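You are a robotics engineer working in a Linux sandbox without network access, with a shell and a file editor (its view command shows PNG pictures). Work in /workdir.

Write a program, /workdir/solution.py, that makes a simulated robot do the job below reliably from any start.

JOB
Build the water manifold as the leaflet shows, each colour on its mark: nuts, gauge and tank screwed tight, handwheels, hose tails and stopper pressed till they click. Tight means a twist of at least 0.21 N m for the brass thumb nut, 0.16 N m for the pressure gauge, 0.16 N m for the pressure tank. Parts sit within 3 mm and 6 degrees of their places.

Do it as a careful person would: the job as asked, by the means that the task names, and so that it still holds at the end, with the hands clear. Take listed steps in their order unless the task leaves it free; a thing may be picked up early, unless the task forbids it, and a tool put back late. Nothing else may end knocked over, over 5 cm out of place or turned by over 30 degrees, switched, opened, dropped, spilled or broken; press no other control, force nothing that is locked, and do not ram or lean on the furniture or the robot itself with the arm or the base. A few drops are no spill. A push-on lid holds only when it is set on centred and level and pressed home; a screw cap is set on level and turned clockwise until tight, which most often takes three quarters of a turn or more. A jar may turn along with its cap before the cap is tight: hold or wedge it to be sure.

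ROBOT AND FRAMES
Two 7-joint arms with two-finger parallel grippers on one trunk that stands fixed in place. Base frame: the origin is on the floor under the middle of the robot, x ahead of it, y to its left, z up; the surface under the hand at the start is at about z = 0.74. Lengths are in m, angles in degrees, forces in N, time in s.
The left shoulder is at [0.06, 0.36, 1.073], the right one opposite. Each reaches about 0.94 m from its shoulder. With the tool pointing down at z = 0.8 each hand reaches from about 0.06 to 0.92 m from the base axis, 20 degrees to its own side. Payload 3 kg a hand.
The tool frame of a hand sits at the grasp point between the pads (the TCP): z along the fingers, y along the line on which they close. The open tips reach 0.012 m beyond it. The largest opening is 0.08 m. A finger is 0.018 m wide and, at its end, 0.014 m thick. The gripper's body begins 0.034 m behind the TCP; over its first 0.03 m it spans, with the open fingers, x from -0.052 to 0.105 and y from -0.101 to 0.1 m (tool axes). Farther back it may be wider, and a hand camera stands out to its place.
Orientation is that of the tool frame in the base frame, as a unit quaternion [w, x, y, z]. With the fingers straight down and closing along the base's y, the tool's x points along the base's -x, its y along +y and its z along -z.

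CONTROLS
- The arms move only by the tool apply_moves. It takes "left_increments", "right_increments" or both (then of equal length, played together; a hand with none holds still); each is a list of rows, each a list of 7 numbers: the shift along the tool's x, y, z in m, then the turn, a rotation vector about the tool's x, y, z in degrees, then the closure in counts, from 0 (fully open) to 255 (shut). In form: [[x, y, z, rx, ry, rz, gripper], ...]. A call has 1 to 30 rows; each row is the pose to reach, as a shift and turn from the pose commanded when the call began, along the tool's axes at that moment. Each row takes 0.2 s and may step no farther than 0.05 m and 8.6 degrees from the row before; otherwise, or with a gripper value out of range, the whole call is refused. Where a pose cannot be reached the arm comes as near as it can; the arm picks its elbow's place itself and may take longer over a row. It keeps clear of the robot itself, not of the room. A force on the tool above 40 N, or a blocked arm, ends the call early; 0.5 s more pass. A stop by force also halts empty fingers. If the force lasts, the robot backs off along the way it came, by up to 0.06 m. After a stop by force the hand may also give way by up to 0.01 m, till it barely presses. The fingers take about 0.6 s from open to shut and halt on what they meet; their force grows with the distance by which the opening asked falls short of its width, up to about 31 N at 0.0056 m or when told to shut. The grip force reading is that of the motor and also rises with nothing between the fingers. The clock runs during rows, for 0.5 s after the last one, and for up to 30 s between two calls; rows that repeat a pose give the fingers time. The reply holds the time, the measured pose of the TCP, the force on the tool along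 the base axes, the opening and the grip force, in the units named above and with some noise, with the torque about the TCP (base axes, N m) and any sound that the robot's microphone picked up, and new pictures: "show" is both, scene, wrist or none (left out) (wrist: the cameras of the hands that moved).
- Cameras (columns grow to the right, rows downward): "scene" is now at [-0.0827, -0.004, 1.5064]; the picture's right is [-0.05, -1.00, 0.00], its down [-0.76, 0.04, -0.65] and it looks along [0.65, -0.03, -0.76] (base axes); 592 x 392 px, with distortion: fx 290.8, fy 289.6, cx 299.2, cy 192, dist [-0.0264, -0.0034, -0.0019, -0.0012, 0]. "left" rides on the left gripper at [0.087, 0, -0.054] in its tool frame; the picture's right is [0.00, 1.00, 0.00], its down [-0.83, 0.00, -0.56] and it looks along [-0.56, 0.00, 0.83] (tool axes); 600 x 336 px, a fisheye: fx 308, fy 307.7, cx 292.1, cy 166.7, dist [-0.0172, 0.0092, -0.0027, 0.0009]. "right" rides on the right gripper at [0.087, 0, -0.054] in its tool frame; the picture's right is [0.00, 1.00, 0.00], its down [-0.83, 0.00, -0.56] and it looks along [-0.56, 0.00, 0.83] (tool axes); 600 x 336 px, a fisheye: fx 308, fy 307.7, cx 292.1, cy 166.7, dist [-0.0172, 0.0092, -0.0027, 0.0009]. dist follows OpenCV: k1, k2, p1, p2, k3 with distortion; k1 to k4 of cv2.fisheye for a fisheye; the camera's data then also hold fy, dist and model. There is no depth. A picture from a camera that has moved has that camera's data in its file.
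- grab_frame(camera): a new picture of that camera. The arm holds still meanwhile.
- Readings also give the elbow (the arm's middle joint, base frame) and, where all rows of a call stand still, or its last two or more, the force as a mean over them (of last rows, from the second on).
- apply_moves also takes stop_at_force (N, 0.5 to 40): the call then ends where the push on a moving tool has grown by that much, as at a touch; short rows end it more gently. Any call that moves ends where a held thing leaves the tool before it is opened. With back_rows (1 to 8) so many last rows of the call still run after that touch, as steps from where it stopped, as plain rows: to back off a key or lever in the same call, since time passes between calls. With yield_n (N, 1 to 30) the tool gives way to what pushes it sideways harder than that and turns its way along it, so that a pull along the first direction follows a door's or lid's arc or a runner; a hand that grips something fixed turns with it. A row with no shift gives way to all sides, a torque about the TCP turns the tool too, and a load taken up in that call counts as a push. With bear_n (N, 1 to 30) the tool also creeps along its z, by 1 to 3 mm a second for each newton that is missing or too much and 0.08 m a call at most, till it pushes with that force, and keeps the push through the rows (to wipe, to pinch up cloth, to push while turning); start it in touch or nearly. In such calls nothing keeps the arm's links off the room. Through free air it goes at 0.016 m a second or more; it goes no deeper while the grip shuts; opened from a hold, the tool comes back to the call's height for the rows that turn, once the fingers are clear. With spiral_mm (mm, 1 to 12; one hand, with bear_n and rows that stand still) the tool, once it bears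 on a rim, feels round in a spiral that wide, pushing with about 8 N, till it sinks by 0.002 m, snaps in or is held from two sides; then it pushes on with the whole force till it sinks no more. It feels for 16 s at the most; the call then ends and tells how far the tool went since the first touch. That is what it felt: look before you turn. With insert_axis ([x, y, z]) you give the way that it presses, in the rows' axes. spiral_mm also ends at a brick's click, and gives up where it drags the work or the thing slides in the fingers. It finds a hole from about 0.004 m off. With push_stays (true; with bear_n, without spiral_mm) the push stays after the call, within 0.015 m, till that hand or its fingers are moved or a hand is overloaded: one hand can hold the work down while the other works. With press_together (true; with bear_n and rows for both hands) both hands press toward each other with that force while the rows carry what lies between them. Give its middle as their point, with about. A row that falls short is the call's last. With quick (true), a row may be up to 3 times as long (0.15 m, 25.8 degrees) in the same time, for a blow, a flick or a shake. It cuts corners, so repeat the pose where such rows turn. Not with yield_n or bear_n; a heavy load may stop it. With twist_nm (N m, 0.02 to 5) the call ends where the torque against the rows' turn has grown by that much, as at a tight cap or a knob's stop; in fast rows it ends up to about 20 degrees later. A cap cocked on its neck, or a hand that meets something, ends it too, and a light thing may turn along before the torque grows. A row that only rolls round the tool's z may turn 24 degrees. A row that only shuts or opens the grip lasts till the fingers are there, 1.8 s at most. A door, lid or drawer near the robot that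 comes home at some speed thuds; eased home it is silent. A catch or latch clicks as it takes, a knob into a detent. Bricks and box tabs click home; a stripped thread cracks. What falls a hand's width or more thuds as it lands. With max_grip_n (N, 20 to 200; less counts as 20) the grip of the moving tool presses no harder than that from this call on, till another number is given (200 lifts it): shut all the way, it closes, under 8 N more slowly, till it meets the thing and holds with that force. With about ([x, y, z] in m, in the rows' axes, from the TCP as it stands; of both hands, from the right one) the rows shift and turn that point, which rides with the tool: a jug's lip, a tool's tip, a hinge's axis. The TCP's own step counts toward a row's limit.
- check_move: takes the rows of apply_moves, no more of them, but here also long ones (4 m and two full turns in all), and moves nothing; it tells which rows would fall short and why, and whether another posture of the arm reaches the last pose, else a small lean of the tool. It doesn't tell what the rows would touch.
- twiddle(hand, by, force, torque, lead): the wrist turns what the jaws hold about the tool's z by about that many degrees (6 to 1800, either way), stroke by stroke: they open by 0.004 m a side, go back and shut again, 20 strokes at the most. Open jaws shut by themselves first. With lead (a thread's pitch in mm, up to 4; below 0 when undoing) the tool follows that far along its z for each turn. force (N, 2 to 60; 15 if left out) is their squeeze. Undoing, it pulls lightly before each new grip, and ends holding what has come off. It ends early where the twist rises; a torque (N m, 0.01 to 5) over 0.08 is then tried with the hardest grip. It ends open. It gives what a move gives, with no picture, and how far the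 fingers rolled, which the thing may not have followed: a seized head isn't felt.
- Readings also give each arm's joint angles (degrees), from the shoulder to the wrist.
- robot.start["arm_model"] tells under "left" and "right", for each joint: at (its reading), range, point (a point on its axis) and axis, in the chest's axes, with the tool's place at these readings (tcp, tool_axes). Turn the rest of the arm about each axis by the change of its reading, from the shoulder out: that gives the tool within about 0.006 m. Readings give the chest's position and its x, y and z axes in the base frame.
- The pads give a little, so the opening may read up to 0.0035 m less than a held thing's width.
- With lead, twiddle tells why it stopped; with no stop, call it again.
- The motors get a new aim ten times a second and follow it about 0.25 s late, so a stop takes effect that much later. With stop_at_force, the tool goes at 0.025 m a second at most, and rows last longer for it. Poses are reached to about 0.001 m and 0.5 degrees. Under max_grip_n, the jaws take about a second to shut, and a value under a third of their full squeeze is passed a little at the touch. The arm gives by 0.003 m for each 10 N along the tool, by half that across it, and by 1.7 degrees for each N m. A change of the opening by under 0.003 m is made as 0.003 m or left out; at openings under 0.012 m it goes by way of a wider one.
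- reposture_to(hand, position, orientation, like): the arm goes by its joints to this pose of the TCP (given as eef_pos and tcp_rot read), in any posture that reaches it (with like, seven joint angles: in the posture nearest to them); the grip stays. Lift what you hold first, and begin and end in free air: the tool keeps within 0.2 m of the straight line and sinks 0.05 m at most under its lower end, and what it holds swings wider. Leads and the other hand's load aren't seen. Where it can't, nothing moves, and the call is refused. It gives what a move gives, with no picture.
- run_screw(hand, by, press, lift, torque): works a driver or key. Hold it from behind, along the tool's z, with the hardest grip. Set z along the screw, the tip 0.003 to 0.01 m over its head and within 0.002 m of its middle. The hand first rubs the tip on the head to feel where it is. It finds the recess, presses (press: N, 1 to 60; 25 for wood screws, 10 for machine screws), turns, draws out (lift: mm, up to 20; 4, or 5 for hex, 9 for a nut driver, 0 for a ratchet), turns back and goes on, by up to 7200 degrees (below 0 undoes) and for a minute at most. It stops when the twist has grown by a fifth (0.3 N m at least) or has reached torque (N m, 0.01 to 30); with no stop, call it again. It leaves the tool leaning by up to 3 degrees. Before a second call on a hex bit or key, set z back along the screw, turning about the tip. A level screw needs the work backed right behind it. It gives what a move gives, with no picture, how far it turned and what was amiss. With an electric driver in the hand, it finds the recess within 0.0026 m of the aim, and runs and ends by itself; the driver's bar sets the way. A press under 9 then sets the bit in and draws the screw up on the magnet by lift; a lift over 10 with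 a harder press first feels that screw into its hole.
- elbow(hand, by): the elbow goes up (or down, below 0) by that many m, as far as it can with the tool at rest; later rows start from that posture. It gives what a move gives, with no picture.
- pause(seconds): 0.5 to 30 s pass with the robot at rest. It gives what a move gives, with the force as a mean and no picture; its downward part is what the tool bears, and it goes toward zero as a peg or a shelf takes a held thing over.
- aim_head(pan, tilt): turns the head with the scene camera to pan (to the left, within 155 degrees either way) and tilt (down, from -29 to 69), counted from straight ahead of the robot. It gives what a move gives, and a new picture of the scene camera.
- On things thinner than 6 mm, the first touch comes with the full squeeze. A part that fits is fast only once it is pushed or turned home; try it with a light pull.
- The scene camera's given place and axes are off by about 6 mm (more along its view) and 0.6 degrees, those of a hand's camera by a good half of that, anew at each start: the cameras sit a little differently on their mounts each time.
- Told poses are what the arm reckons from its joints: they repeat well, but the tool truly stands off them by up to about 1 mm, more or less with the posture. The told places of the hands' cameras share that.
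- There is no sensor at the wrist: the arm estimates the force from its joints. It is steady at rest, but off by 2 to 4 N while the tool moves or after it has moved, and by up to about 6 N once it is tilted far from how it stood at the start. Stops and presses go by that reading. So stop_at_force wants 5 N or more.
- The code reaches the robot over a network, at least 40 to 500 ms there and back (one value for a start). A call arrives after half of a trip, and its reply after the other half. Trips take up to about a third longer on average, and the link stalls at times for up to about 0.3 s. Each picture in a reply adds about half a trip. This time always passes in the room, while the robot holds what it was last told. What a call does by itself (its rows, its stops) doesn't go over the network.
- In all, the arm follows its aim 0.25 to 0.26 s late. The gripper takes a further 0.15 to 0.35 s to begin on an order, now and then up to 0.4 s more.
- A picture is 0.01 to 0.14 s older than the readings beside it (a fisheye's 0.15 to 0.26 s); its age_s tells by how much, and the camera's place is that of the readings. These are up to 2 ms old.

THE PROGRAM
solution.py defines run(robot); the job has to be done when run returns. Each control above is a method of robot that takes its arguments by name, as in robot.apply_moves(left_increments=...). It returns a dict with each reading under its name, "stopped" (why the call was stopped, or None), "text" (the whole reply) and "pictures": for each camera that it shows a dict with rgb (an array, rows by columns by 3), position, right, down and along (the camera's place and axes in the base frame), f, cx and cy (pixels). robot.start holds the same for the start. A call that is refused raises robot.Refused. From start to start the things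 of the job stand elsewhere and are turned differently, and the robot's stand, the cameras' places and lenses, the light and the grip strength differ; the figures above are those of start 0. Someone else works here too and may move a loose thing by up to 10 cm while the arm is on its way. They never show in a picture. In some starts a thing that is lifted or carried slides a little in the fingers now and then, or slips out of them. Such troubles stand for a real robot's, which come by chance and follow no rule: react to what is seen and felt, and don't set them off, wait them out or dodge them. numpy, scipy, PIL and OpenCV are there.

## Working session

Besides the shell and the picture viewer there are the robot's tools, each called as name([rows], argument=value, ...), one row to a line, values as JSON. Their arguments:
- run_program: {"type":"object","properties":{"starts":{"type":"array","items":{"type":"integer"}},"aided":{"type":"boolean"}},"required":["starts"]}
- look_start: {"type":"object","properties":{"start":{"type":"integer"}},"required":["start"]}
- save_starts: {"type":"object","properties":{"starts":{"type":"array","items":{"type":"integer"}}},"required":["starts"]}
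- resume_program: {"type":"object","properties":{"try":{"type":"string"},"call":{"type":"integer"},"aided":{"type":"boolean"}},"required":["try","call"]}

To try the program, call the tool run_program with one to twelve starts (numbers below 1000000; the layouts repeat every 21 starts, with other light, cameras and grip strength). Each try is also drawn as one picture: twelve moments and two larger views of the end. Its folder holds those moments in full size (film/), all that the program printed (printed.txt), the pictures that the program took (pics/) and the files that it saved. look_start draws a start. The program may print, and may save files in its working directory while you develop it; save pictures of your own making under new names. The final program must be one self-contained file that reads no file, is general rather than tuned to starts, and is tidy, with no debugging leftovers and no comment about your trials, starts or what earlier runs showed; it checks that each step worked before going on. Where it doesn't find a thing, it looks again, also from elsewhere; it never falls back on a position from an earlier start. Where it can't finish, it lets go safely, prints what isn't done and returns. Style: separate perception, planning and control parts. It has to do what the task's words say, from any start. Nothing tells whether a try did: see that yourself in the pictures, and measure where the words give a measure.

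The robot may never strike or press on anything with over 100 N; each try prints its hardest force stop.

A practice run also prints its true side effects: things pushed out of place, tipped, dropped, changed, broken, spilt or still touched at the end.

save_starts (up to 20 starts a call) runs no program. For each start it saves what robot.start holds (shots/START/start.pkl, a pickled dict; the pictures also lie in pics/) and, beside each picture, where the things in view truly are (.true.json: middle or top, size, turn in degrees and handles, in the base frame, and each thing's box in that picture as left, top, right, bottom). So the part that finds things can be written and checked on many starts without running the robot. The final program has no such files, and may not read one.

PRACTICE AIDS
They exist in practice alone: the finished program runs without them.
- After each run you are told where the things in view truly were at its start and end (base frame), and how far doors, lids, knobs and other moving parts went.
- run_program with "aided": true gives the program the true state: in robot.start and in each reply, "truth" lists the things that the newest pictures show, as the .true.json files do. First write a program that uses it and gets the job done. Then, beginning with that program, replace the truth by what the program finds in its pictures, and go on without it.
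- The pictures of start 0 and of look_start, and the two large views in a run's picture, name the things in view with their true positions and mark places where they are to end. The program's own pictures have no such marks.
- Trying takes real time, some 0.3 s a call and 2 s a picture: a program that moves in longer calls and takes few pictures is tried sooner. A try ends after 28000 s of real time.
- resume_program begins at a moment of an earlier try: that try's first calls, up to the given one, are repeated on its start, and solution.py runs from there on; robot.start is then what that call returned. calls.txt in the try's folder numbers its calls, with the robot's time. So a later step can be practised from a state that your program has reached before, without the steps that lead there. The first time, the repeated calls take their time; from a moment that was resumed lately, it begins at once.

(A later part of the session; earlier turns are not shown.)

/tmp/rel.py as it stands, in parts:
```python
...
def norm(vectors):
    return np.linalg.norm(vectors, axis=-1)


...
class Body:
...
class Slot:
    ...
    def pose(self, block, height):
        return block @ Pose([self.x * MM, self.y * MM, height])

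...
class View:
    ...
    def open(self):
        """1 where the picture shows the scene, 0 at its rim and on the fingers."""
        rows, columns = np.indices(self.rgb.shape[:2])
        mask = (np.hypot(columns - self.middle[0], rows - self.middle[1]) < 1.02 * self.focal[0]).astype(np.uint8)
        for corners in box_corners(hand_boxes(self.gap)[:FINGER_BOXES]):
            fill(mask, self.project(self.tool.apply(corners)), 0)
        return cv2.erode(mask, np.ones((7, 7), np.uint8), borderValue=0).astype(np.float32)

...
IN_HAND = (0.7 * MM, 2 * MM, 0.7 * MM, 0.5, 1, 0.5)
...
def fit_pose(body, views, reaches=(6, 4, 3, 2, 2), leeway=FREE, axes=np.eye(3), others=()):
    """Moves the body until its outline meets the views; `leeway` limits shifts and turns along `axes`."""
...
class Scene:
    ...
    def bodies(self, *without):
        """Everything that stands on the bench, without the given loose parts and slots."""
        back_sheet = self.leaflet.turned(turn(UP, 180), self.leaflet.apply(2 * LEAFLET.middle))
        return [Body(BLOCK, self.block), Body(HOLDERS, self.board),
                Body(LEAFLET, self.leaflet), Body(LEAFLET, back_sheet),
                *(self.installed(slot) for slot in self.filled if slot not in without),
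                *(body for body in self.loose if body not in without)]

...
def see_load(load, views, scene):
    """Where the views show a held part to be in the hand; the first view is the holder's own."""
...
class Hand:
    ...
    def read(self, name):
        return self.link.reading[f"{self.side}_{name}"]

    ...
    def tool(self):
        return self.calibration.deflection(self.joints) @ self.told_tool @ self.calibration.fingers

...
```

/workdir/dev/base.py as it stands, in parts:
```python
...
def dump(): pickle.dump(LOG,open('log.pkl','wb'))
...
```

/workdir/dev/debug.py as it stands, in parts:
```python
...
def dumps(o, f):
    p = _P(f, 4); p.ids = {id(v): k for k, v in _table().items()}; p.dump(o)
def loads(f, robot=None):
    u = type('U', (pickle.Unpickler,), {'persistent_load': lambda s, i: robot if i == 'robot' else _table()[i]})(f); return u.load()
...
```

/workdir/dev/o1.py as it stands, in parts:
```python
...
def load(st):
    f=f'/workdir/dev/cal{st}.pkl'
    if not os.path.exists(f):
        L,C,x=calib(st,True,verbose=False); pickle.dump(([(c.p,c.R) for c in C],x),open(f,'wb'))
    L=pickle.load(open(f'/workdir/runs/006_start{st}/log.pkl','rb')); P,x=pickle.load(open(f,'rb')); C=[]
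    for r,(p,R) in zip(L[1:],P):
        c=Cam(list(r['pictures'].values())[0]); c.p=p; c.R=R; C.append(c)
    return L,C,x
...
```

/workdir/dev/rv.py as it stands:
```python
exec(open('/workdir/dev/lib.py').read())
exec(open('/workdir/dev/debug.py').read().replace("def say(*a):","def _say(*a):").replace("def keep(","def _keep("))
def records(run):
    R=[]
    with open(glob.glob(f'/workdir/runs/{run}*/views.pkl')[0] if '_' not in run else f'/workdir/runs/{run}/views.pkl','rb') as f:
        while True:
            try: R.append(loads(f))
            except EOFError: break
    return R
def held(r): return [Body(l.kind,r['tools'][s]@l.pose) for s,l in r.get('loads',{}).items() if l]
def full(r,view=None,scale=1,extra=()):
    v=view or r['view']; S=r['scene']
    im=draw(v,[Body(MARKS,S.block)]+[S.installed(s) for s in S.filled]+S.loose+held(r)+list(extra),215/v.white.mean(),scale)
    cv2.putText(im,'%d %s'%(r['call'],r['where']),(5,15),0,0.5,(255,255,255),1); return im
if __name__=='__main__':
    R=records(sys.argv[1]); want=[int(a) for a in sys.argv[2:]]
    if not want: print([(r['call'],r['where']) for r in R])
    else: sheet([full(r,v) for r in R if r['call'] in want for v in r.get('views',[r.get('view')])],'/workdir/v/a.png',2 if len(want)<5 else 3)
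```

```bash
cd /workdir; export OMP_NUM_THREADS=1; cat > dev/t_loads2.py <<'E'
exec(open('/workdir/dev/rv.py').read().split("if __name__")[0])
def cases():
    for f in sorted(glob.glob('/workdir/dev/loads_*.pkl')):
        for c in loads(open(f,'rb')): yield c
if __name__=='__main__':
    rows=[]
    for c in cases():
        v,l,S,t=c['view'],c['load'],c['scene'],c['truth']; tool=v.tool
        body=Body(l.kind,tool@l.pose); others=S.bodies()
        firm=fit_pose(body,[v],(8,5,3,2,2),IN_HAND,tool.R,others)
        new=see_load(l,[v],S); nb=Body(l.kind,tool@new.pose)
        slid=norm(nb.centre-firm.body.centre)>1e-7 and norm(nb.centre-body.centre)>1e-7
        rows.append(dict(run=c['run'],call=c['call'],kind=l.kind.name,slid=slid,toolR=tool.R,toolp=tool.p,cam=v.pose.p,prior=body.centre,firm=firm.body.centre,new=nb.centre,z0=body.pose.z,z1=nb.pose.z,truth=t and np.array(t['centre']),tilt=t and t['tilt'],ferr=firm.error,fag=firm.agreement))
    pickle.dump(rows,open('/workdir/dev/rows_loads.pkl','wb'))
E
time python3 dev/t_loads2.py; cat > /tmp/s.py <<'E'
import pickle,numpy as np
np.set_printoptions(precision=1,suppress=True,linewidth=200)
R=pickle.load(open('/workdir/dev/rows_loads.pkl','rb')); print(len(R),sum(r['truth'] is not None for r in R),sum(r['slid'] for r in R))
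for r in R:
    t=r['truth']; T=r['toolR']
    big=t is not None and (np.linalg.norm(t-r['prior'])>0.003 or np.linalg.norm(t-r['new'])>0.0025)
    if r['slid'] or big:
        print(r['run'],r['call'],r['kind'][:16].ljust(16),'SLID' if r['slid'] else 'firm','e%.2f'%r['ferr'],'down',-T[2],'fit',(r['new']-r['prior'])@T*1000,'turn %.0f'%np.degrees(np.arccos(min(1,r['z0']@r['z1']))),'true',None if t is None else (t-r['prior'])@T*1000,'tilt',r['tilt'])
E
python3 /tmp/s.py
```

```text
635 557 31
017_start0 88 red cartridge    firm e0.46 down [ 0. -0.  1.] fit [-0.5 -1.5 -0.4] turn 0 true [-2.7 -1.4 -0.3] tilt 1
017_start0 103 red cartridge    firm e0.40 down [-0.  0.  1.] fit [-0.5 -1.4 -0.4] turn 1 true [-2.7 -2.3 -1.1] tilt 1
017_start0 136 thumb nut        firm e0.33 down [-0. -0.  1.] fit [-0.1  0.5  0.2] turn 1 true [-0.4 -2.5 -0.6] tilt 0
017_start0 182 thumb nut        firm e0.30 down [-0. -0.  1.] fit [-0.5 -2.  -0.4] turn 0 true [-2.5 -0.4 -1.8] tilt 2
017_start0 285 blue hose tail   firm e0.23 down [-0. -0.  1.] fit [-0.1  0.8 -0.3] turn 0 true [ 0.1 -1.7 -0.7] tilt 0
017_start0 351 blanking stopper firm e0.69 down [-0.  0.  1.] fit [0. 0. 0.] turn 0 true [ 1.8  1.  -1.5] tilt 1
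017_start0 418 red handwheel    firm e0.35 down [-0.  0.  1.] fit [-0.5 -1.2 -0.2] turn 1 true [-2.8 -1.1 -0.4] tilt 1
017_start0 437 red handwheel    firm e0.35 down [-0. -0.  1.] fit [-0.6 -1.2 -0.6] turn 1 true [-2.8 -0.  -1.1] tilt 0
017_start17 58 blue cartridge   firm e0.33 down [-0. -0.  1.] fit [0.1 0.2 0.2] turn 0 true [ 0.2 -2.9 -0.6] tilt 0
017_start17 72 blue cartridge   firm e0.40 down [ 0. -0.  1.] fit [0.1 0.4 0.1] turn 0 true [-0.8 -2.  -0.6] tilt 1
017_start17 88 red cartridge    firm e0.46 down [0. 0. 1.] fit [ 0.3 -1.3  0.1] turn 0 true [-2.3 -1.7 -1.1] tilt 0
017_start17 147 thumb nut        firm e0.56 down [0. 0. 1.] fit [0.1 0.9 0.1] turn 0 true [-0.4 -2.3  0.3] tilt 0
017_start17 197 thumb nut        firm e0.43 down [-0. -0.  1.] fit [-0.  -2.8  0.2] turn 0 true [-2.5 -0.7 -0.7] tilt 1
017_start17 259 blue hose tail   firm e0.17 down [ 0. -0.  1.] fit [ 0.  -2.1 -0.1] turn 0 true [-3.3 -1.5  0. ] tilt 1
017_start17 294 blue hose tail   firm e0.16 down [ 0. -0.  1.] fit [-0.5 -1.6 -0.5] turn 0 true [-2.8 -1.7 -0.4] tilt 1
017_start17 358 blanking stopper firm e0.29 down [-0. -0.  1.] fit [-0.7  0.3 -0.9] turn 1 true [ 2.2 -0.2 -2.8] tilt 2
017_start17 400 blue handwheel   SLID e0.78 down [-0.  0.  1.] fit [-1.8  1.   1.9] turn 17 true [-3.1 -1.9  2. ] tilt 22
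017_start5 115 keeper plate     SLID e0.82 down [-0.  -0.1  1. ] fit [ 4.7  3.3 -3.6] turn 8 true [-0.2  2.9 -0.4] tilt 0
017_start5 240 blue hose tail   firm e0.27 down [ 0. -0.  1.] fit [-1.7  3.  -1.8] turn 0 true [-0.5  2.7 -3.3] tilt 1
017_start6 149 thumb nut        firm e0.46 down [-0.4  0.   0.9] fit [-1.   2.  -0.8] turn 0 true [-1.8 -0.3 -1.7] tilt 0
017_start6 201 thumb nut        firm e0.51 down [0.4 0.  0.9] fit [-0.  -0.8  0.6] turn 2 true [-1.  -0.3 -1.8] tilt 9
017_start6 424 red handwheel    firm e0.42 down [ 0. -0.  1.] fit [ 0.5 -1.1  1.4] turn 0 true [-3.5  0.3  4. ] tilt 2
017_start8 68 blue cartridge   firm e0.34 down [-0. -0.  1.] fit [-0.1  0.3 -0.2] turn 0 true [ 0.8 -2.2 -0.2] tilt 0
017_start8 99 red cartridge    firm e0.47 down [-0. -0.  1.] fit [-0.6 -0.9 -0.4] turn 0 true [-3.2 -0.3 -0.1] tilt 0
017_start8 116 red cartridge    firm e0.47 down [-0.  0.  1.] fit [-0.6 -0.8 -0.5] turn 0 true [-3.2 -0.8 -0.7] tilt 1
017_start8 152 thumb nut        firm e0.36 down [-0.  0.  1.] fit [-0.2 -0.8 -0.2] turn 1 true [-2.4  0.4 -0.9] tilt 0
017_start8 255 blue hose tail   firm e0.27 down [0. 0. 1.] fit [-1.1 -1.1 -1.4] turn 0 true [-5.1  0.1 -1.2] tilt 1
017_start8 302 blue hose tail   firm e0.20 down [ 0. -0.  1.] fit [-0.2  0.6 -0.9] turn 0 true [-0.5 -1.6 -2.5] tilt 1
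017_start8 397 blanking stopper firm e0.73 down [ 0. -0.  1.] fit [0. 0. 0.] turn 0 true [ 3.3  0.5 -4.1] tilt 1
017_start8 416 blue handwheel   firm e0.35 down [-0. -0.  1.] fit [-0.5  1.  -0.2] turn 0 true [ 1.7 -0.7 -0.3] tilt 0
017_start8 435 blue handwheel   SLID e0.62 down [-0.4 -0.   0.9] fit [ 1.1  0.2 -0.7] turn 9 true [-2.5  1.4 -1.1] tilt 7
017_start8 485 red handwheel    firm e0.61 down [ 0.4 -0.   0.9] fit [-1.4 -0.3 -0.7] turn 1 true [-2.9 -1.9  0.3] tilt 1
017_start8 506 pressure gauge   SLID e0.43 down [-0.  0.  1.] fit [ 3.2 -1.2 -1.2] turn 1 true None tilt None
017_start9 372 red hose tail    SLID e0.92 down [-0. -0.  1.] fit [ 2.2  1.  12.7] turn 5 true [ 3.   1.6 12.3] tilt 3
017_start9 425 blanking stopper firm e0.28 down [-0. -0.  1.] fit [-0.4  0.5 -0.1] turn 1 true [ 1.5 -0.5 -1.9] tilt 1
017_start9 507 red handwheel    firm e0.67 down [ 0.4 -0.   0.9] fit [-0.5 -0.1 -0.2] turn 1 true [-3.   0.3  1.2] tilt 4
018_start12 342 blanking stopper firm e0.77 down [-0.  0.  1.] fit [0. 0. 0.] turn 0 true [ 0.3  0.  -3.3] tilt 3
018_start12 390 blue handwheel   SLID e0.71 down [0.4 0.  0.9] fit [-5.5  0.1  2.4] turn 5 true [-2.5 -0.4  0.8] tilt 3
018_start12 434 red handwheel    firm e0.66 down [ 0.4 -0.   0.9] fit [-1.3 -0.3 -1.4] turn 0 true [-4.5 -0.7  0.7] tilt 9
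018_start16 99 red cartridge    firm e0.43 down [0. 0. 1.] fit [0.8 1.7 0.3] turn 0 true [ 2.3  1.6 -1.2] tilt 0
018_start16 212 thumb nut        SLID e0.69 down [-0.4 -0.   0.9] fit [-2.7 -0.8  2.3] turn 3 true [-0.  -0.8 -0.8] tilt 1
018_start16 223 thumb nut        firm e0.42 down [-0.4  0.   0.9] fit [-0.5 -0.1 -0.1] turn 0 true [ 2.6 -0.3 -3.1] tilt 3
018_start16 234 thumb nut        firm e0.40 down [-0.4  0.   0.9] fit [-0.1  0.3  0.2] turn 0 true [ 2.9  0.2 -2.5] tilt 3
018_start16 245 thumb nut        firm e0.42 down [-0.4  0.   0.9] fit [-0.1 -0.1  0.2] turn 0 true [ 3.5  0.1 -3.1] tilt 3
018_start16 256 thumb nut        firm e0.41 down [-0.4  0.   0.9] fit [-0.2  0.1 -0.1] turn 0 true [ 2.7 -0.5 -3.5] tilt 3
018_start16 267 thumb nut        firm e0.40 down [-0.4  0.   0.9] fit [-0.1  0.1  0.1] turn 0 true [ 3.7 -0.7 -3.6] tilt 3
018_start16 278 thumb nut        firm e0.43 down [-0.4  0.   0.9] fit [ 0.1 -0.4  0.4] turn 0 true [ 3.7 -0.4 -3.4] tilt 3
018_start16 289 thumb nut        firm e0.40 down [-0.4  0.   0.9] fit [-0.1 -0.   0.2] turn 0 true [ 3.5 -0.  -2.9] tilt 3
018_start16 300 thumb nut        firm e0.40 down [-0.4  0.   0.9] fit [-0.   0.3  0. ] turn 0 true [ 3.7  0.3 -3.7] tilt 3
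018_start16 311 thumb nut        firm e0.41 down [-0.4  0.   0.9] fit [-0.3 -0.1 -0.2] turn 0 true [ 3.4 -0.3 -3.9] tilt 3
018_start16 322 thumb nut        firm e0.38 down [-0.4  0.   0.9] fit [0.1 0.2 0.2] turn 0 true [ 3.9 -0.3 -3.9] tilt 2
018_start16 324 thumb nut        firm e0.33 down [-0.4  0.   0.9] fit [-0.2 -0.3 -0.2] turn 0 true [ 3.9 -0.4 -4.2] tilt 2
018_start18 392 blue handwheel   SLID e0.69 down [ 0.4 -0.   0.9] fit [-3.6 -1.7  3. ] turn 2 true [ 0.2 -0.6  2.4] tilt 2
018_start18 415 red handwheel    firm e0.36 down [ 0. -0.  1.] fit [-0.6 -1.5 -0.8] turn 1 true [ 1.9 -0.6  0.1] tilt 1
018_start18 433 red handwheel    SLID e0.58 down [ 0.4 -0.   0.9] fit [-5.9 -1.5  1.8] turn 5 true [-2.3 -0.7  1. ] tilt 6
018_start3 57 blue cartridge   firm e0.29 down [-0. -0.  1.] fit [0.3 0.7 0.2] turn 0 true [ 1.2 -1.9  0.2] tilt 1
018_start3 126 red cartridge    firm e0.40 down [ 0. -0.  1.] fit [ 0.2  0.9 -0.1] turn 0 true [-2.3 -0.5 -0.3] tilt 81
018_start3 184 thumb nut        firm e0.44 down [-0. -0.  1.] fit [-0.9 -2.5 -0.7] turn 0 true [-1.4  0.8  0. ] tilt 1
018_start3 320 blue hose tail   firm e0.25 down [-0.  0.  1.] fit [-0.9 -0.9 -0.8] turn 0 true [ 0.9  1.2 -2.1] tilt 2
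018_start3 349 red hose tail    firm e0.18 down [ 0. -0.  1.] fit [ 1. -0.  0.] turn 1 true [ 0.7 -2.  -1.8] tilt 0
018_start3 394 blanking stopper firm e0.26 down [-0.  0.  1.] fit [ 0.   1.3 -0.1] turn 1 true [ 1.4 -0.9 -2.1] tilt 1
018_start3 419 blue handwheel   firm e0.35 down [0. 0. 1.] fit [0.4 0.5 0.5] turn 0 true [ 2.2 -2.5  0.1] tilt 0
018_start5 286 blue hose tail   firm e0.35 down [-0.  0.  1.] fit [ 0.2  2.8 -0.1] turn 1 true [ 0.7  2.3 -3. ] tilt 1
018_start5 380 blue handwheel   firm e0.47 down [0. 0. 1.] fit [-0.8  2.7 -0.7] turn 1 true [-3.7  1.4  0.2] tilt 1
023_start22 138 thumb nut        firm e0.34 down [-0. -0.  1.] fit [0.6 2.8 0.8] turn 1 true [ 2.1  0.8 -0.7] tilt 0
023_start22 242 blue hose tail   firm e0.16 down [-0. -0.  1.] fit [-1.6 -1.3 -1.8] turn 1 true [-1.6 -1.7 -2.4] tilt 1
023_start22 276 blue hose tail   firm e0.31 down [-0.  0.  1.] fit [ 0.   2.2 -0.2] turn 1 true [ 1.1  1.6 -2.6] tilt 0
023_start25 57 blue cartridge   firm e0.36 down [0. 0. 1.] fit [-0.3  0.3  0.1] turn 0 true [-1.1 -2.8 -0.5] tilt 0
023_start25 135 keeper plate     firm e0.37 down [-0.   0.1  1. ] fit [-0.9  0.2  1.6] turn 1 true [ 1.  -1.7 -0.1] tilt 0
023_start25 364 blanking stopper firm e0.14 down [0. 0. 1.] fit [ 0.2 -0.   0.2] turn 1 true [-2.  -1.2 -0.7] tilt 1
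023_start25 383 blue handwheel   firm e0.35 down [-0. -0.  1.] fit [ 0.2 -0.   0.5] turn 0 true [-0.7 -2.9 -0.5] tilt 0
023_start25 414 blue handwheel   SLID e0.68 down [-0.4 -0.   0.9] fit [-0.9  0.6  2. ] turn 10 true [2.  0.4 2.5] tilt 12
023_start25 448 red handwheel    firm e0.37 down [ 0. -0.  1.] fit [-0.6 -1.4 -0.4] turn 1 true [-2.7 -1.9 -0.5] tilt 0
023_start25 467 red handwheel    firm e0.39 down [ 0. -0.  1.] fit [-0.9 -1.3 -0.8] turn 1 true [-3.  -1.  -0.9] tilt 0
023_start25 530 pressure tank    firm e0.34 down [-0.  0.  1.] fit [0.2 0.9 1.6] turn 1 true [ 1.5 -2.1  0.5] tilt 90
023_start28 57 blue cartridge   firm e0.32 down [-0. -0.  1.] fit [0.6 0.8 0.5] turn 1 true [ 1.5 -1.8 -0. ] tilt 1
023_start28 140 keeper plate     firm e0.41 down [0.  0.1 1. ] fit [-0.6  0.9  1.2] turn 0 true [ 1.3 -0.7 -0.1] tilt 0
023_start32 196 thumb nut        firm e0.32 down [0. 0. 1.] fit [-0.3  2.6 -0. ] turn 1 true [-1.3  2.3 -1.5] tilt 1
023_start32 258 blue hose tail   firm e0.46 down [ 0. -0.  1.] fit [-0.1 -0.  -0.2] turn 1 true [ 1.7 -0.3 -3.6] tilt 2
023_start32 404 blue handwheel   SLID e0.75 down [0.4 0.  0.9] fit [-2.6  2.3  5. ] turn 13 true [-1.1  2.3  3.6] tilt 16
023_start44 58 blue cartridge   firm e0.35 down [-0. -0.  1.] fit [-0.3 -0.5 -0.3] turn 0 true [ 0.2 -3.1 -0.1] tilt 1
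023_start44 74 blue cartridge   firm e0.40 down [-0. -0.  1.] fit [-0.  -0.3 -0.2] turn 0 true [ 1.1 -3.1 -0.7] tilt 1
023_start44 90 red cartridge    firm e0.48 down [-0. -0.  1.] fit [-0.1 -1.6 -0.2] turn 0 true [-1.4 -3.4 -0.8] tilt 0
023_start44 137 thumb nut        firm e0.34 down [0. 0. 1.] fit [ 0.5 -0.6  0.9] turn 1 true [ 2.1 -2.7  0.3] tilt 0
023_start44 181 thumb nut        firm e0.30 down [0. 0. 1.] fit [-0.6 -1.1 -0.1] turn 1 true [-3.3 -2.3 -0.5] tilt 1
023_start44 278 blue hose tail   firm e0.32 down [ 0. -0.  1.] fit [-0.2 -0.8 -0.6] turn 0 true [ 0.7 -3.  -1.7] tilt 179
023_start44 318 red hose tail    firm e0.21 down [ 0. -0.  1.] fit [-0.   0.9  0.4] turn 0 true [1.2 2.9 0.2] tilt 1
023_start44 339 blanking stopper SLID e0.29 down [-0.  0.  1.] fit [ 0.8 -1.4  0.1] turn 3 true [-0.9 -2.1  0.5] tilt 83
023_start44 362 blanking stopper firm e0.26 down [ 0. -0.  1.] fit [ 0.2 -0.1  0.2] turn 1 true [-1.3 -2.2 -0.9] tilt 1
023_start44 381 blue handwheel   firm e0.36 down [-0. -0.  1.] fit [-0.1 -0.2  0.2] turn 1 true [-2.4 -1.1 -0.4] tilt 0
023_start44 400 blue handwheel   firm e0.37 down [ 0. -0.  1.] fit [ 0.  -0.4  0.3] turn 1 true [-2.5 -2.1 -0.4] tilt 0
023_start44 447 red handwheel    SLID e0.59 down [ 0.4 -0.   0.9] fit [-3.8 -1.5  1.9] turn 5 true [-3.6 -2.3  1.6] tilt 6
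023_start73 116 red cartridge    firm e0.36 down [ 0. -0.  1.] fit [0.7 1.9 0.8] turn 0 true [ 2.5  1.9 -1.4] tilt 82
023_start73 154 keeper plate     firm e0.44 down [-0.   0.1  1. ] fit [-0.9 -0.2  1.2] turn 0 true [ 0.3 -0.8 -0.9] tilt 0
023_start73 222 thumb nut        SLID e0.85 down [ 0.2 -0.   1. ] fit [2.7 1.  0.3] turn 8 true [ 0.1  0.7 -0.2] tilt 2
024_start49 96 red cartridge    firm e0.56 down [-0. -0.  1.] fit [1.5 1.5 1.2] turn 0 true [1.8 0.8 2.4] tilt 0
024_start49 130 keeper plate     firm e0.54 down [0.  0.1 1. ] fit [ 0.9 -0.5 -0.6] turn 1 true [-1.7 -2.1  0.3] tilt 0
024_start49 263 blue hose tail   firm e0.25 down [-0.  0.  1.] fit [-0.4 -0.1 -1.4] turn 1 true [-0.6 -0.3 -3. ] tilt 2
024_start49 368 blanking stopper firm e0.75 down [ 0. -0.  1.] fit [0. 0. 0.] turn 0 true [ 4.2  0.  -2.4] tilt 5
024_start55 59 blue cartridge   firm e0.26 down [0. 0. 1.] fit [0.3 1.3 0.3] turn 1 true [-0.9 -2.2 -0.5] tilt 1
024_start55 74 blue cartridge   firm e0.35 down [ 0. -0.  1.] fit [-0.1  1.1  0.2] turn 1 true [-1.6 -2.2 -1.1] tilt 0
024_start55 90 red cartridge    firm e0.45 down [ 0. -0.  1.] fit [-0.2  1.5 -0.3] turn 0 true [-2.2 -0.4 -0.7] tilt 1
024_start55 104 red cartridge    firm e0.35 down [0. 0. 1.] fit [-0.1  1.9 -0. ] turn 1 true [-1.9  0.2 -0.6] tilt 1
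024_start55 121 keeper plate     firm e0.55 down [0. 0. 1.] fit [-1.1  1.8  0.9] turn 2 true [ 1.1 -1.3 -0.7] tilt 0
024_start55 139 thumb nut        firm e0.34 down [-0. -0.  1.] fit [0.8 1.5 1.1] turn 1 true [-0.1 -1.4 -0.3] tilt 1
024_start55 193 thumb nut        SLID e0.51 down [0. 0. 1.] fit [ 1.   1.7 -1.2] turn 4 true [-2.6 -0.2 -1.1] tilt 0
024_start55 291 blue hose tail   firm e0.23 down [ 0. -0.  1.] fit [1.2 2.3 1.4] turn 0 true [ 0.7 -0.6  0.8] tilt 0
024_start55 336 red hose tail    firm e0.17 down [ 0. -0.  1.] fit [0.8 0.4 0.5] turn 0 true [-1.6 -1.  -0.6] tilt 1
024_start55 398 blue handwheel   firm e0.38 down [-0.  0.  1.] fit [0.2 1.7 0.5] turn 0 true [ 0.1 -1.8 -0.9] tilt 0
024_start56 57 blue cartridge   firm e0.41 down [-0.  0.  1.] fit [ 2.3 -0.3  3.1] turn 0 true [-1.7 -0.6  4.8] tilt 0
024_start56 154 thumb nut        firm e0.33 down [ 0. -0.  1.] fit [0.4 2.4 0.4] turn 0 true [ 2.6  0.9 -0.7] tilt 0
024_start56 305 blue hose tail   firm e0.31 down [ 0. -0.  1.] fit [ 0.1  2.5 -0.4] turn 1 true [ 1.7  0.3 -1.9] tilt 1
024_start56 377 blanking stopper firm e0.76 down [-0.  0.  1.] fit [0. 0. 0.] turn 0 true [ 0.6 -0.7 -4.3] tilt 0
024_start56 464 red handwheel    firm e0.38 down [ 0. -0.  1.] fit [ 0.1  2.2 -0.1] turn 0 true [ 2.6  0.6 -0.8] tilt 0
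024_start56 496 red handwheel    firm e0.44 down [ 0. -0.  1.] fit [1.8 2.  2.1] turn 0 true [ 4.6  0.  -0.3] tilt 0
024_start57 121 keeper plate     firm e0.62 down [ 0.  -0.1  1. ] fit [ 0.8  2.7 -0.2] turn 1 true [-1.5  1.2  0.4] tilt 1
024_start57 138 thumb nut        firm e0.35 down [ 0. -0.  1.] fit [1.5 1.3 1.7] turn 0 true [ 2.  -0.7 -0.9] tilt 1
024_start61 58 blue cartridge   firm e0.30 down [ 0. -0.  1.] fit [-0.2  0.2 -0.5] turn 0 true [-0.5 -2.2 -1.2] tilt 0
024_start61 104 red cartridge    firm e0.46 down [-0.  0.  1.] fit [-0.3 -0.9 -0.1] turn 0 true [-3.2  0.   0.1] tilt 1
024_start61 121 keeper plate     firm e0.42 down [-0.   0.1  1. ] fit [-0.6  0.5  0.7] turn 1 true [ 0.6 -2.2  0.1] tilt 0
024_start61 137 thumb nut        firm e0.30 down [ 0. -0.  1.] fit [-0.2  0.6  0.1] turn 1 true [-0.8 -2.4 -0.3] tilt 1
024_start61 389 blue handwheel   firm e0.37 down [-0. -0.  1.] fit [-0.2  1.2 -0.2] turn 0 true [ 1.3 -1.2  0.2] tilt 0
024_start79 56 blue cartridge   SLID e0.99 down [-0.  0.  1.] fit [ 7.2  1.2 20.8] turn 21 true [ 6.8 -1.3 19.9] tilt 21
024_start79 68 blue cartridge   SLID e0.90 down [0. 0. 1.] fit [ 5.8 -2.2 20.2] turn 23 true [ 4.4 -0.  18.7] tilt 23
024_start79 99 blue cartridge   firm e0.40 down [-0. -0.  1.] fit [-1.6 -1.3 -1.4] turn 0 true [-1.9  1.7 -0.8] tilt 1
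024_start79 114 red cartridge    firm e0.44 down [ 0. -0.  1.] fit [-1.  -1.8 -0.8] turn 1 true [-2.1  0.7 -0.1] tilt 0
024_start79 139 red cartridge    firm e0.36 down [0. 0. 1.] fit [-0.2  1.3 -0.7] turn 1 true [ 2.9  2.  -0.9] tilt 1
024_start79 154 keeper plate     firm e0.43 down [-0.   0.1  1. ] fit [-0.6  1.   0.2] turn 0 true [ 1.5 -1.9  0.5] tilt 0
024_start79 176 thumb nut        firm e0.46 down [0. 0. 1.] fit [-1.3 -1.8 -1.6] turn 1 true [-3.5  1.2 -0.8] tilt 0
024_start79 229 thumb nut        SLID e0.83 down [-0.4 -0.   0.9] fit [-6.4 -0.2  4.1] turn 24 true [-2.9 -1.1 -1.1] tilt 0
024_start79 292 blue hose tail   firm e0.23 down [ 0. -0.  1.] fit [0.8 1.2 0.3] turn 0 true [ 0.5 -1.2 -0.7] tilt 1
024_start79 324 blue hose tail   firm e0.30 down [-0.  0.  1.] fit [0.9 1.3 0.4] turn 0 true [ 0.7 -1.8 -0.9] tilt 1
024_start79 355 red hose tail    firm e0.28 down [-0.  0.  1.] fit [-0.7  1.  -0.6] turn 1 true [ 2.7  2.  -1.7] tilt 1
024_start79 390 blanking stopper firm e0.63 down [-0. -0.  1.] fit [-0.4  0.6 -0.3] turn 0 true [-1.8  3.  -0.9] tilt 1
024_start79 409 blue handwheel   firm e0.39 down [0. 0. 1.] fit [0.1 1.3 0.3] turn 1 true [ 3.8 -0.8 -0. ] tilt 0
024_start79 444 blue handwheel   firm e0.35 down [ 0. -0.  1.] fit [-0.5  1.3 -0.2] turn 1 true [ 2.8 -0.4 -0.5] tilt 1
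024_start79 468 red handwheel    SLID e0.54 down [-0. -0.  1.] fit [-2.1 -1.3  4.7] turn 3 true [-3.5 -1.4  4.1] tilt 2
024_start79 502 red handwheel    firm e0.42 down [-0.  0.  1.] fit [-2.  -2.1 -2. ] turn 0 true [-5.1 -0.6 -2. ] tilt 0
024_start79 572 pressure tank    SLID e0.96 down [-0.  0.  1.] fit [-2.   1.7 13.6] turn 4 true None tilt None
025_start25 56 pressure gauge   firm e0.39 down [ 0. -0.  1.] fit [ 0.2  0.  -0.9] turn 0 true [-2.  -1.1  0.2] tilt 0
025_start49 56 pressure gauge   firm e0.40 down [-0.  0.  1.] fit [-0.2 -0.4 -1. ] turn 0 true [-1.4 -2.6  0.1] tilt 0
026_start100 87 blue cartridge   firm e0.42 down [0. 0. 1.] fit [-1.1  2.1 -1.4] turn 1 true [ 1.1  0.7 -1.3] tilt 0
026_start100 101 red cartridge    firm e0.50 down [ 0. -0.  1.] fit [0.3 2.6 0.1] turn 0 true [ 1.8  0.4 -0.9] tilt 0
026_start100 369 blanking stopper firm e0.22 down [-0.5  0.   0.9] fit [-0.9  2.7 -1.1] turn 0 true [ 1.6  1.5 -0.8] tilt 79
026_start100 437 blue handwheel   SLID e0.54 down [0.4 0.  0.9] fit [-4.8 -0.5  3.9] turn 5 true [-1.5 -0.4  2. ] tilt 6
026_start89 139 thumb nut        firm e0.44 down [0. 0. 1.] fit [0.5 2.1 0.6] turn 1 true [ 2.5 -0.2  0.1] tilt 1
026_start89 254 blue hose tail   SLID e0.40 down [-0.  0.  1.] fit [ 0.5  2.2 -2. ] turn 3 true [ 1.3  0.4 -1.5] tilt 2
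026_start89 347 blanking stopper firm e0.28 down [ 0. -0.  1.] fit [-0.2  1.9  0.1] turn 1 true [ 2.5  1.1 -0.8] tilt 78
026_start89 431 blue handwheel   SLID e0.60 down [ 0.4 -0.   0.9] fit [-1.8 -0.6  1.7] turn 8 true [-1.5  0.5  1.4] tilt 9
026_start91 57 blue cartridge   firm e0.31 down [ 0. -0.  1.] fit [0.1 0.3 0.9] turn 0 true [-0.6 -2.  -0.3] tilt 1
026_start91 97 red cartridge    firm e0.45 down [-0.  0.  1.] fit [ 0.5  1.8 -0.3] turn 0 true [ 1.9  1.6 -1.8] tilt 1
026_start91 205 thumb nut        SLID e0.55 down [-0.3  0.   1. ] fit [-2.   1.2  1.7] turn 5 true [ 0.2  1.5 -1.2] tilt 2
026_start91 272 blue hose tail   firm e0.25 down [ 0. -0.  1.] fit [-0.8  0.3 -1.6] turn 0 true [-0.4 -2.  -3.6] tilt 2
026_start91 372 blanking stopper firm e0.75 down [-0. -0.  1.] fit [0. 0. 0.] turn 0 true [ 1.3  0.9 -2.3] tilt 1
026_start91 412 blue handwheel   SLID e0.73 down [ 0.4 -0.   0.9] fit [-0.  -0.1  4.3] turn 11 true [ 3.1 -2.8  1.5] tilt 11
026_start93 58 blue cartridge   firm e0.34 down [-0.  0.  1.] fit [ 0.   0.9 -0.1] turn 0 true [ 0.8 -2.5  0.1] tilt 1
026_start93 73 blue cartridge   firm e0.36 down [-0. -0.  1.] fit [0.1 0.6 0.1] turn 1 true [-0.2 -2.6  0.3] tilt 0
026_start93 106 red cartridge    firm e0.45 down [-0.  0.  1.] fit [ 0.   0.4 -0. ] turn 0 true [-1.6 -1.8 -0.6] tilt 0
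026_start93 122 keeper plate     firm e0.36 down [-0.   0.1  1. ] fit [-0.4  0.8  0.9] turn 0 true [ 2.3 -1.   0.1] tilt 0
026_start93 190 thumb nut        firm e0.33 down [-0. -0.  1.] fit [0.3 0.7 0.6] turn 0 true [-1.  -2.2 -0.2] tilt 1
026_start93 250 blue hose tail   firm e0.13 down [ 0. -0.  1.] fit [0.8 1.8 0.3] turn 0 true [ 0.8 -1.1 -0.9] tilt 1
026_start93 311 red hose tail    firm e0.24 down [-0. -0.  1.] fit [-0.9  0.1 -0.5] turn 1 true [-3.6 -1.8 -0.7] tilt 2
026_start93 378 blue handwheel   firm e0.32 down [-0. -0.  1.] fit [-0.3  1.   0.3] turn 1 true [-0.6 -1.8  0.1] tilt 0
026_start93 396 blue handwheel   firm e0.38 down [-0. -0.  1.] fit [-0.3  1.1 -0.1] turn 0 true [ 0.7 -2.3  0.1] tilt 1
026_start93 441 red handwheel    firm e0.61 down [ 0.4 -0.   0.9] fit [-0.8 -1.  -0.4] turn 1 true [-3.  -1.1  1. ] tilt 4
026_start95 201 red cartridge    firm e0.44 down [-0. -0.  1.] fit [ 1.   0.5 -0.1] turn 1 true [ 3.   0.2 -1.3] tilt 0
026_start95 519 blue handwheel   SLID e0.70 down [-0.4 -0.   0.9] fit [0.2 0.1 2. ] turn 15 true [ 0.  -0.   2.7] tilt 15
026_start99 248 blue hose tail   firm e0.18 down [ 0. -0.  1.] fit [-0.8 -0.9 -1.3] turn 1 true [-0.7 -0.8 -3. ] tilt 0
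027_start111 57 blue cartridge   firm e0.33 down [ 0. -0.  1.] fit [0.1 0.7 0.3] turn 0 true [-0.2 -2.3  0.2] tilt 0
027_start111 71 blue cartridge   firm e0.29 down [ 0. -0.  1.] fit [-0.   0.5  0.1] turn 1 true [-1.8 -2.5 -0.3] tilt 0
027_start111 118 red cartridge    firm e0.27 down [ 0. -0.  1.] fit [-0.4  0.8 -1. ] turn 1 true [ 1.9  1.  -2. ] tilt 1
027_start111 132 keeper plate     firm e0.37 down [0. 0. 1.] fit [-0.6  0.9  1.6] turn 0 true [-0.  -2.1  0.5] tilt 0
027_start111 156 thumb nut        firm e0.72 down [-0.4 -0.   0.9] fit [-0.6  3.2 -0.5] turn 0 true [-0.1 -0.4 -0.6] tilt 0
027_start111 209 thumb nut        SLID e0.62 down [ 0.4 -0.   0.9] fit [ 2.1 -0.2 -1.9] turn 7 true [ 1.7 -0.1 -3.2] tilt 7
027_start111 270 blue hose tail   firm e0.22 down [0. 0. 1.] fit [1.2 2.  0.7] turn 0 true [ 0.9 -0.6 -0.4] tilt 1
027_start111 361 blanking stopper firm e0.76 down [-0. -0.  1.] fit [0. 0. 0.] turn 0 true [-2.5 -1.2 -0.8] tilt 1
027_start111 385 blue handwheel   firm e0.39 down [ 0. -0.  1.] fit [0.6 0.  0.8] turn 1 true [-1.7 -2.7 -0.6] tilt 1
027_start111 405 blue handwheel   firm e0.38 down [-0.  0.  1.] fit [0.4 0.8 0.8] turn 1 true [-0.4 -2.  -0.6] tilt 0
027_start111 448 red handwheel    firm e0.45 down [-0. -0.  1.] fit [-0.2 -0.3  0.9] turn 1 true [-4.7 -0.1  2.1] tilt 1
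027_start112 129 keeper plate     firm e0.44 down [0.  0.1 1. ] fit [ 0.5  0.3 -0.4] turn 1 true [-2.1 -0.1  0.2] tilt 0
027_start112 446 red handwheel    firm e0.38 down [-0. -0.  1.] fit [-1.2  2.2 -1.6] turn 0 true [-2.2  2.  -0.8] tilt 3
027_start113 365 blanking stopper firm e0.92 down [-0. -0.  1.] fit [0. 0. 0.] turn 0 true [-0.4 -0.6 -2.7] tilt 81
027_start113 408 blanking stopper firm e0.92 down [0. 0. 1.] fit [0. 0. 0.] turn 0 true [-0.5  0.9 -3.3] tilt 2
027_start114 123 keeper plate     firm e0.42 down [-0.   0.1  1. ] fit [-0.5 -0.4 -0. ] turn 0 true [-2.6 -1.5  0.1] tilt 0
027_start114 141 thumb nut        firm e0.44 down [ 0. -0.  1.] fit [0.1 3.1 0.2] turn 0 true [ 2.2  0.6 -1. ] tilt 0
027_start114 251 blue hose tail   firm e0.13 down [ 0. -0.  1.] fit [-1.4 -0.9 -1.6] turn 0 true [-2.  -0.6 -2.4] tilt 1
027_start114 284 blue hose tail   firm e0.34 down [ 0. -0.  1.] fit [ 0.   2.5 -0.5] turn 1 true [ 1.9  0.5 -2.1] tilt 0
027_start114 446 red handwheel    SLID e0.84 down [ 0.4 -0.   0.9] fit [-4.8 -0.3  3.3] turn 4 true [-0.4 -0.3  1.1] tilt 2
027_start114 507 pressure gauge   firm e0.24 down [0. 0. 1.] fit [-1.4 -1.  -2.5] turn 1 true [-2.1 -0.8 -2.2] tilt 2
027_start117 57 blue cartridge   firm e0.22 down [ 0. -0.  1.] fit [0.1 1.  0.1] turn 0 true [-0.9 -1.7  0.5] tilt 0
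027_start117 71 blue cartridge   firm e0.29 down [0. 0. 1.] fit [-0.1  0.5 -0.1] turn 0 true [-1.7 -2.1 -0.5] tilt 0
027_start117 87 red cartridge    firm e0.46 down [0. 0. 1.] fit [-0.5 -0.6 -0.6] turn 0 true [-3.4  0.2 -0.5] tilt 0
027_start117 136 thumb nut        firm e0.31 down [ 0. -0.  1.] fit [-1.5 -2.  -1.3] turn 1 true [-3.5 -0.3 -0.6] tilt 1
027_start117 181 thumb nut        firm e0.35 down [-0. -0.  1.] fit [0.1 0.3 0.3] turn 1 true [-2.6 -1.5  0. ] tilt 0
027_start117 433 red handwheel    SLID e0.73 down [0.4 0.  0.9] fit [-3.5 -0.4  3.4] turn 2 true [ 0.4 -0.4  0.5] tilt 3
027_start121 159 thumb nut        firm e0.40 down [-0. -0.  1.] fit [-0.   2.6  0.2] turn 1 true [ 0.  -0.2  0.2] tilt 0
027_start121 268 blue hose tail   firm e0.19 down [0. 0. 1.] fit [0.5 2.4 1.3] turn 0 true [ 0.3 -0.1  1.8] tilt 0
027_start121 330 red hose tail    SLID e0.27 down [-0.  0.  1.] fit [ 0.3  0.5 -2.3] turn 2 true [ 0.5  0.9 -1.5] tilt 1
027_start121 446 blue handwheel   SLID e0.64 down [0.4 0.  0.9] fit [-4.   1.   2.1] turn 7 true [-0.4 -0.7  0.6] tilt 7
real	2m44.607s
user	2m42.461s
sys	0m2.244s
```

```bash
cd /workdir; export OMP_NUM_THREADS=1; cat > dev/t_loads3.py <<'E'
exec(open('/workdir/dev/t_loads2.py').read().split("if __name__")[0])
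ROWS=pickle.load(open('/workdir/dev/rows_loads.pkl','rb'))
OFF={}
for run in {r['run'] for r in ROWS}:
    d=[r['truth']-r['firm'] for r in ROWS if r['run']==run and r['truth'] is not None and not r['slid'] and r['ferr']<0.5 and any(k in r['kind'] for k in('nut','wheel','cartridge'))]
    if len(d)>3: OFF[run]=np.median(d,0)
BY={(r['run'],r['call']):r for r in ROWS}
def hard(r): return r['truth'] is not None and r['run'] in OFF and r['tilt']<45 and not(r['run']=='018_start16' and 212<r['call']<330) and r['kind']!='keeper plate' and (r['ferr']>0.5 or r['slid'] or abs(r['toolR'][2,2])<0.97 or norm(r['truth']-OFF[r['run']]-r['prior'])>0.003)
if __name__=='__main__':
    H=[c for c in cases() if hard(BY[c['run'],c['call']])]
    for c in H: c['true']=c['truth']['centre']-OFF[c['run']]
    dumps(H,open('/workdir/dev/hard_loads.pkl','wb')); print(len(H))
    for k in ('nut','wheel','cartridge','tail','stopper'):
        e=np.array([(r['truth']-OFF[r['run']]-r['new'])@r['toolR'] for r in ROWS if k in r['kind'] and r['truth'] is not None and r['run'] in OFF and r['tilt']<45 and not hard(r) and r['run']!='018_start16'])*1000
        p=np.array([(r['truth']-OFF[r['run']]-r['prior'])@r['toolR'] for r in ROWS if k in r['kind'] and r['truth'] is not None and r['run'] in OFF and r['tilt']<45 and not hard(r) and r['run']!='018_start16'])*1000
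        print(k,len(e),'fit mean',e.mean(0),'sd',e.std(0),'prior mean',p.mean(0),'sd',p.std(0))
E
python3 dev/t_loads3.py
```

```text
Traceback (most recent call last):
  File "/workdir/dev/t_loads3.py", line 1, in <module>
    exec(open('/workdir/dev/t_loads2.py').read().split("if __name__")[0])
    ~~~~^^^^^^^^^^^^^^^^^^^^^^^^^^^^^^^^^^^^^^^^^^^^^^^^^^^^^^^^^^^^^^^^^
  File "<string>", line 1
    exec(open('/workdir/dev/rv.py').read().split("
                                                 ^
SyntaxError: unterminated string literal (detected at line 1)
```

```bash
cd /workdir; export OMP_NUM_THREADS=1; python3 - <<'E'
s=open('dev/t_loads3.py').read().split('\n',1)[1]
open('dev/t_loads3.py','w').write('''exec(open('/workdir/dev/rv.py').read().split("if __"+"name__")[0])
def cases():
    for f in sorted(glob.glob('/workdir/dev/loads_*.pkl')):
        for c in loads(open(f,'rb')): yield c
'''+s)
E
python3 dev/t_loads3.py
```

```text
118
nut 45 fit mean [ 0.06 -0.33 -0.28] sd [0.65 0.77 0.46] prior mean [-0.07 -0.21 -0.24] sd [0.92 1.14 0.56]
wheel 86 fit mean [ 0.09 -0.36  0.18] sd [0.63 0.63 0.52] prior mean [-0.17 -0.14  0.16] sd [0.81 1.1  0.58]
cartridge 126 fit mean [-0.04 -0.3   0.01] sd [0.59 0.51 0.44] prior mean [-0.23 -0.23 -0.26] sd [0.84 0.93 0.51]
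tail 79 fit mean [ 0.15 -0.29 -0.21] sd [0.72 0.56 0.68] prior mean [-0.03 -0.07 -0.49] sd [0.99 1.03 1.12]
stopper 17 fit mean [ 0.44 -0.5  -0.8 ] sd [0.83 0.49 0.64] prior mean [ 0.28 -0.02 -1.1 ] sd [0.78 0.93 0.92]
```

```bash
cd /workdir; export OMP_NUM_THREADS=1; cat > dev/t_loads4.py <<'E'
exec(open('/workdir/dev/rv.py').read().split("if __"+"name__")[0])
H=loads(open('/workdir/dev/hard_loads.pkl','rb'))
def score(fn,name,verbose=False,only=None):
    E=[]
    for c in H:
        if only and not any(k in c['load'].kind.name for k in only): continue
        l=fn(c['load'],[c['view']],c['scene']); b=Body(l.kind,c['view'].tool@l.pose); d=(b.centre-c['true'])*1000
        E.append((norm(d[:2]),abs(d[2]),abs(b.tilt-c['truth']['tilt']),c,d@c['view'].tool.R,b.tilt))
    h=np.array([e[:3] for e in E])
    print(name,'n',len(E),'horiz mean %.2f >2: %d >3: %d'%(h[:,0].mean(),(h[:,0]>2).sum(),(h[:,0]>3).sum()),'vert mean %.2f >2.5: %d'%(h[:,1].mean(),(h[:,1]>2.5).sum()),'tilt mean %.1f >5: %d'%(h[:,2].mean(),(h[:,2]>5).sum()),flush=True)
    if verbose:
        for e in E:
            if e[0]>2 or e[1]>2.5 or e[2]>5: c=e[3]; print('  ',c['run'],c['call'],c['load'].kind.name,'down %.1f'%(-c['view'].tool.R[2,0]),'err',e[4].round(1),'tilt %.0f/%d'%(e[5],c['truth']['tilt']))
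    return E
if __name__=='__main__':
    score(lambda l,v,s:l,'prior'); score(see_load,'now',True)
E
time python3 dev/t_loads4.py
```

```text
prior n 118 horiz mean 2.07 >2: 53 >3: 30 vert mean 1.73 >2.5: 25 tilt mean 2.7 >5: 20
now n 118 horiz mean 1.72 >2: 37 >3: 17 vert mean 1.06 >2.5: 13 tilt mean 1.6 >5: 6
   017_start17 400 blue handwheel down -0.0 err [ 3.   1.3 -0.9] tilt 17/22
   017_start6 201 thumb nut down 0.4 err [-0.5 -1.   2.9] tilt 2/9
   017_start6 424 red handwheel down 0.0 err [ 3.7  0.3 -2.7] tilt 0/2
   017_start8 255 blue hose tail down 0.0 err [ 2.4  0.3 -0.5] tilt 0/1
   017_start8 397 blanking stopper down 0.0 err [-1.1 -1.   3.9] tilt 0/1
   017_start8 485 red handwheel down 0.4 err [-0.4  2.6 -0.3] tilt 0/1
   017_start9 507 red handwheel down 0.4 err [ 2.5 -0.4 -1.9] tilt 1/4
   018_start12 342 blanking stopper down -0.0 err [-1.   0.2  2.8] tilt 0/3
   018_start12 390 blue handwheel down 0.4 err [-2.6  0.2  0.9] tilt 5/3
   018_start12 434 red handwheel down 0.4 err [ 3.6  0.  -2.8] tilt 0/9
   018_start16 55 blue cartridge down -0.0 err [ 1.2 -2.1 -3.7] tilt 1/0
   018_start16 85 blue cartridge down -0.0 err [-2.2  1.6 -3.5] tilt 1/1
   018_start16 99 red cartridge down 0.0 err [-1.7  1.8 -2.8] tilt 0/0
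   018_start16 124 red cartridge down 0.0 err [ 0.4  1.7 -3.9] tilt 1/1
   018_start16 161 thumb nut down 0.0 err [ 0.9 -2.2 -4.6] tilt 0/0
   018_start18 392 blue handwheel down 0.4 err [-2.9  0.3  0.2] tilt 2/2
   018_start18 433 red handwheel down 0.4 err [-3.9  0.8  1. ] tilt 5/6
   018_start5 286 blue hose tail down -0.0 err [-1.   1.1  2.6] tilt 1/1
   018_start5 380 blue handwheel down 0.0 err [ 2.1  1.4 -1.1] tilt 0/1
   023_start25 155 thumb nut down -0.0 err [ 2.1  1.2 -0.9] tilt 2/1
   023_start32 258 blue hose tail down 0.0 err [-1.3  1.   2.8] tilt 0/2
   023_start32 404 blue handwheel down 0.4 err [-2.6  0.3  1.2] tilt 13/16
   023_start44 447 red handwheel down 0.4 err [-2.2 -0.6  0.7] tilt 4/6
   023_start73 222 thumb nut down 0.2 err [ 2.4  0.5 -0.3] tilt 8/2
   024_start49 368 blanking stopper down 0.0 err [-3.3 -1.3  2.3] tilt 0/5
   024_start49 461 red handwheel down -0.0 err [ 0.4  0.3 -0.2] tilt 1/6
   024_start56 57 blue cartridge down -0.0 err [ 2.7 -0.5 -2.3] tilt 0/0
   024_start56 377 blanking stopper down -0.0 err [-1.1 -0.7  3.7] tilt 0/0
   024_start56 496 red handwheel down 0.0 err [-3.3  0.6  1.7] tilt 0/0
   024_start57 138 thumb nut down 0.0 err [-1.8  1.9  2.2] tilt 0/1
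   024_start57 435 red handwheel down 0.4 err [ 1.7  0.8 -2.1] tilt 0/3
   024_start61 191 thumb nut down -0.4 err [1.7 1.4 1.2] tilt 0/1
   024_start61 450 red handwheel down 0.4 err [-2.6  0.4  1.9] tilt 1/1
   024_start79 229 thumb nut down -0.4 err [-5.5 -0.7  4.2] tilt 24/0
   024_start79 432 blue handwheel down -0.7 err [ 0.1 -0.4 -2.3] tilt 1/9
   026_start100 437 blue handwheel down 0.4 err [-4.9  0.   2.3] tilt 5/6
   026_start91 412 blue handwheel down 0.4 err [-3.5  1.7  1.7] tilt 10/11
   026_start95 201 red cartridge down -0.0 err [-2.2 -0.2  1.1] tilt 1/0
   027_start111 209 thumb nut down 0.4 err [ 2.6 -0.5 -0.5] tilt 7/7
   027_start113 408 blanking stopper down 0.0 err [ 1.7 -0.8  3. ] tilt 0/2
   027_start114 446 red handwheel down 0.4 err [-4.1  0.8  1.6] tilt 5/2
   027_start117 136 thumb nut down 0.0 err [ 3.4  0.1 -0.9] tilt 1/1
   027_start117 342 blanking stopper down 0.0 err [ 2.7 -1.5  0.4] tilt 0/3
   027_start117 387 blue handwheel down 0.4 err [-3.2  1.2  1.3] tilt 0/1
   027_start117 433 red handwheel down 0.4 err [-6.   0.6  3.7] tilt 2/3
   027_start121 446 blue handwheel down 0.4 err [-2.9  0.8  1.4] tilt 7/7
real	0m19.285s
user	0m17.217s
sys	0m2.056s
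```

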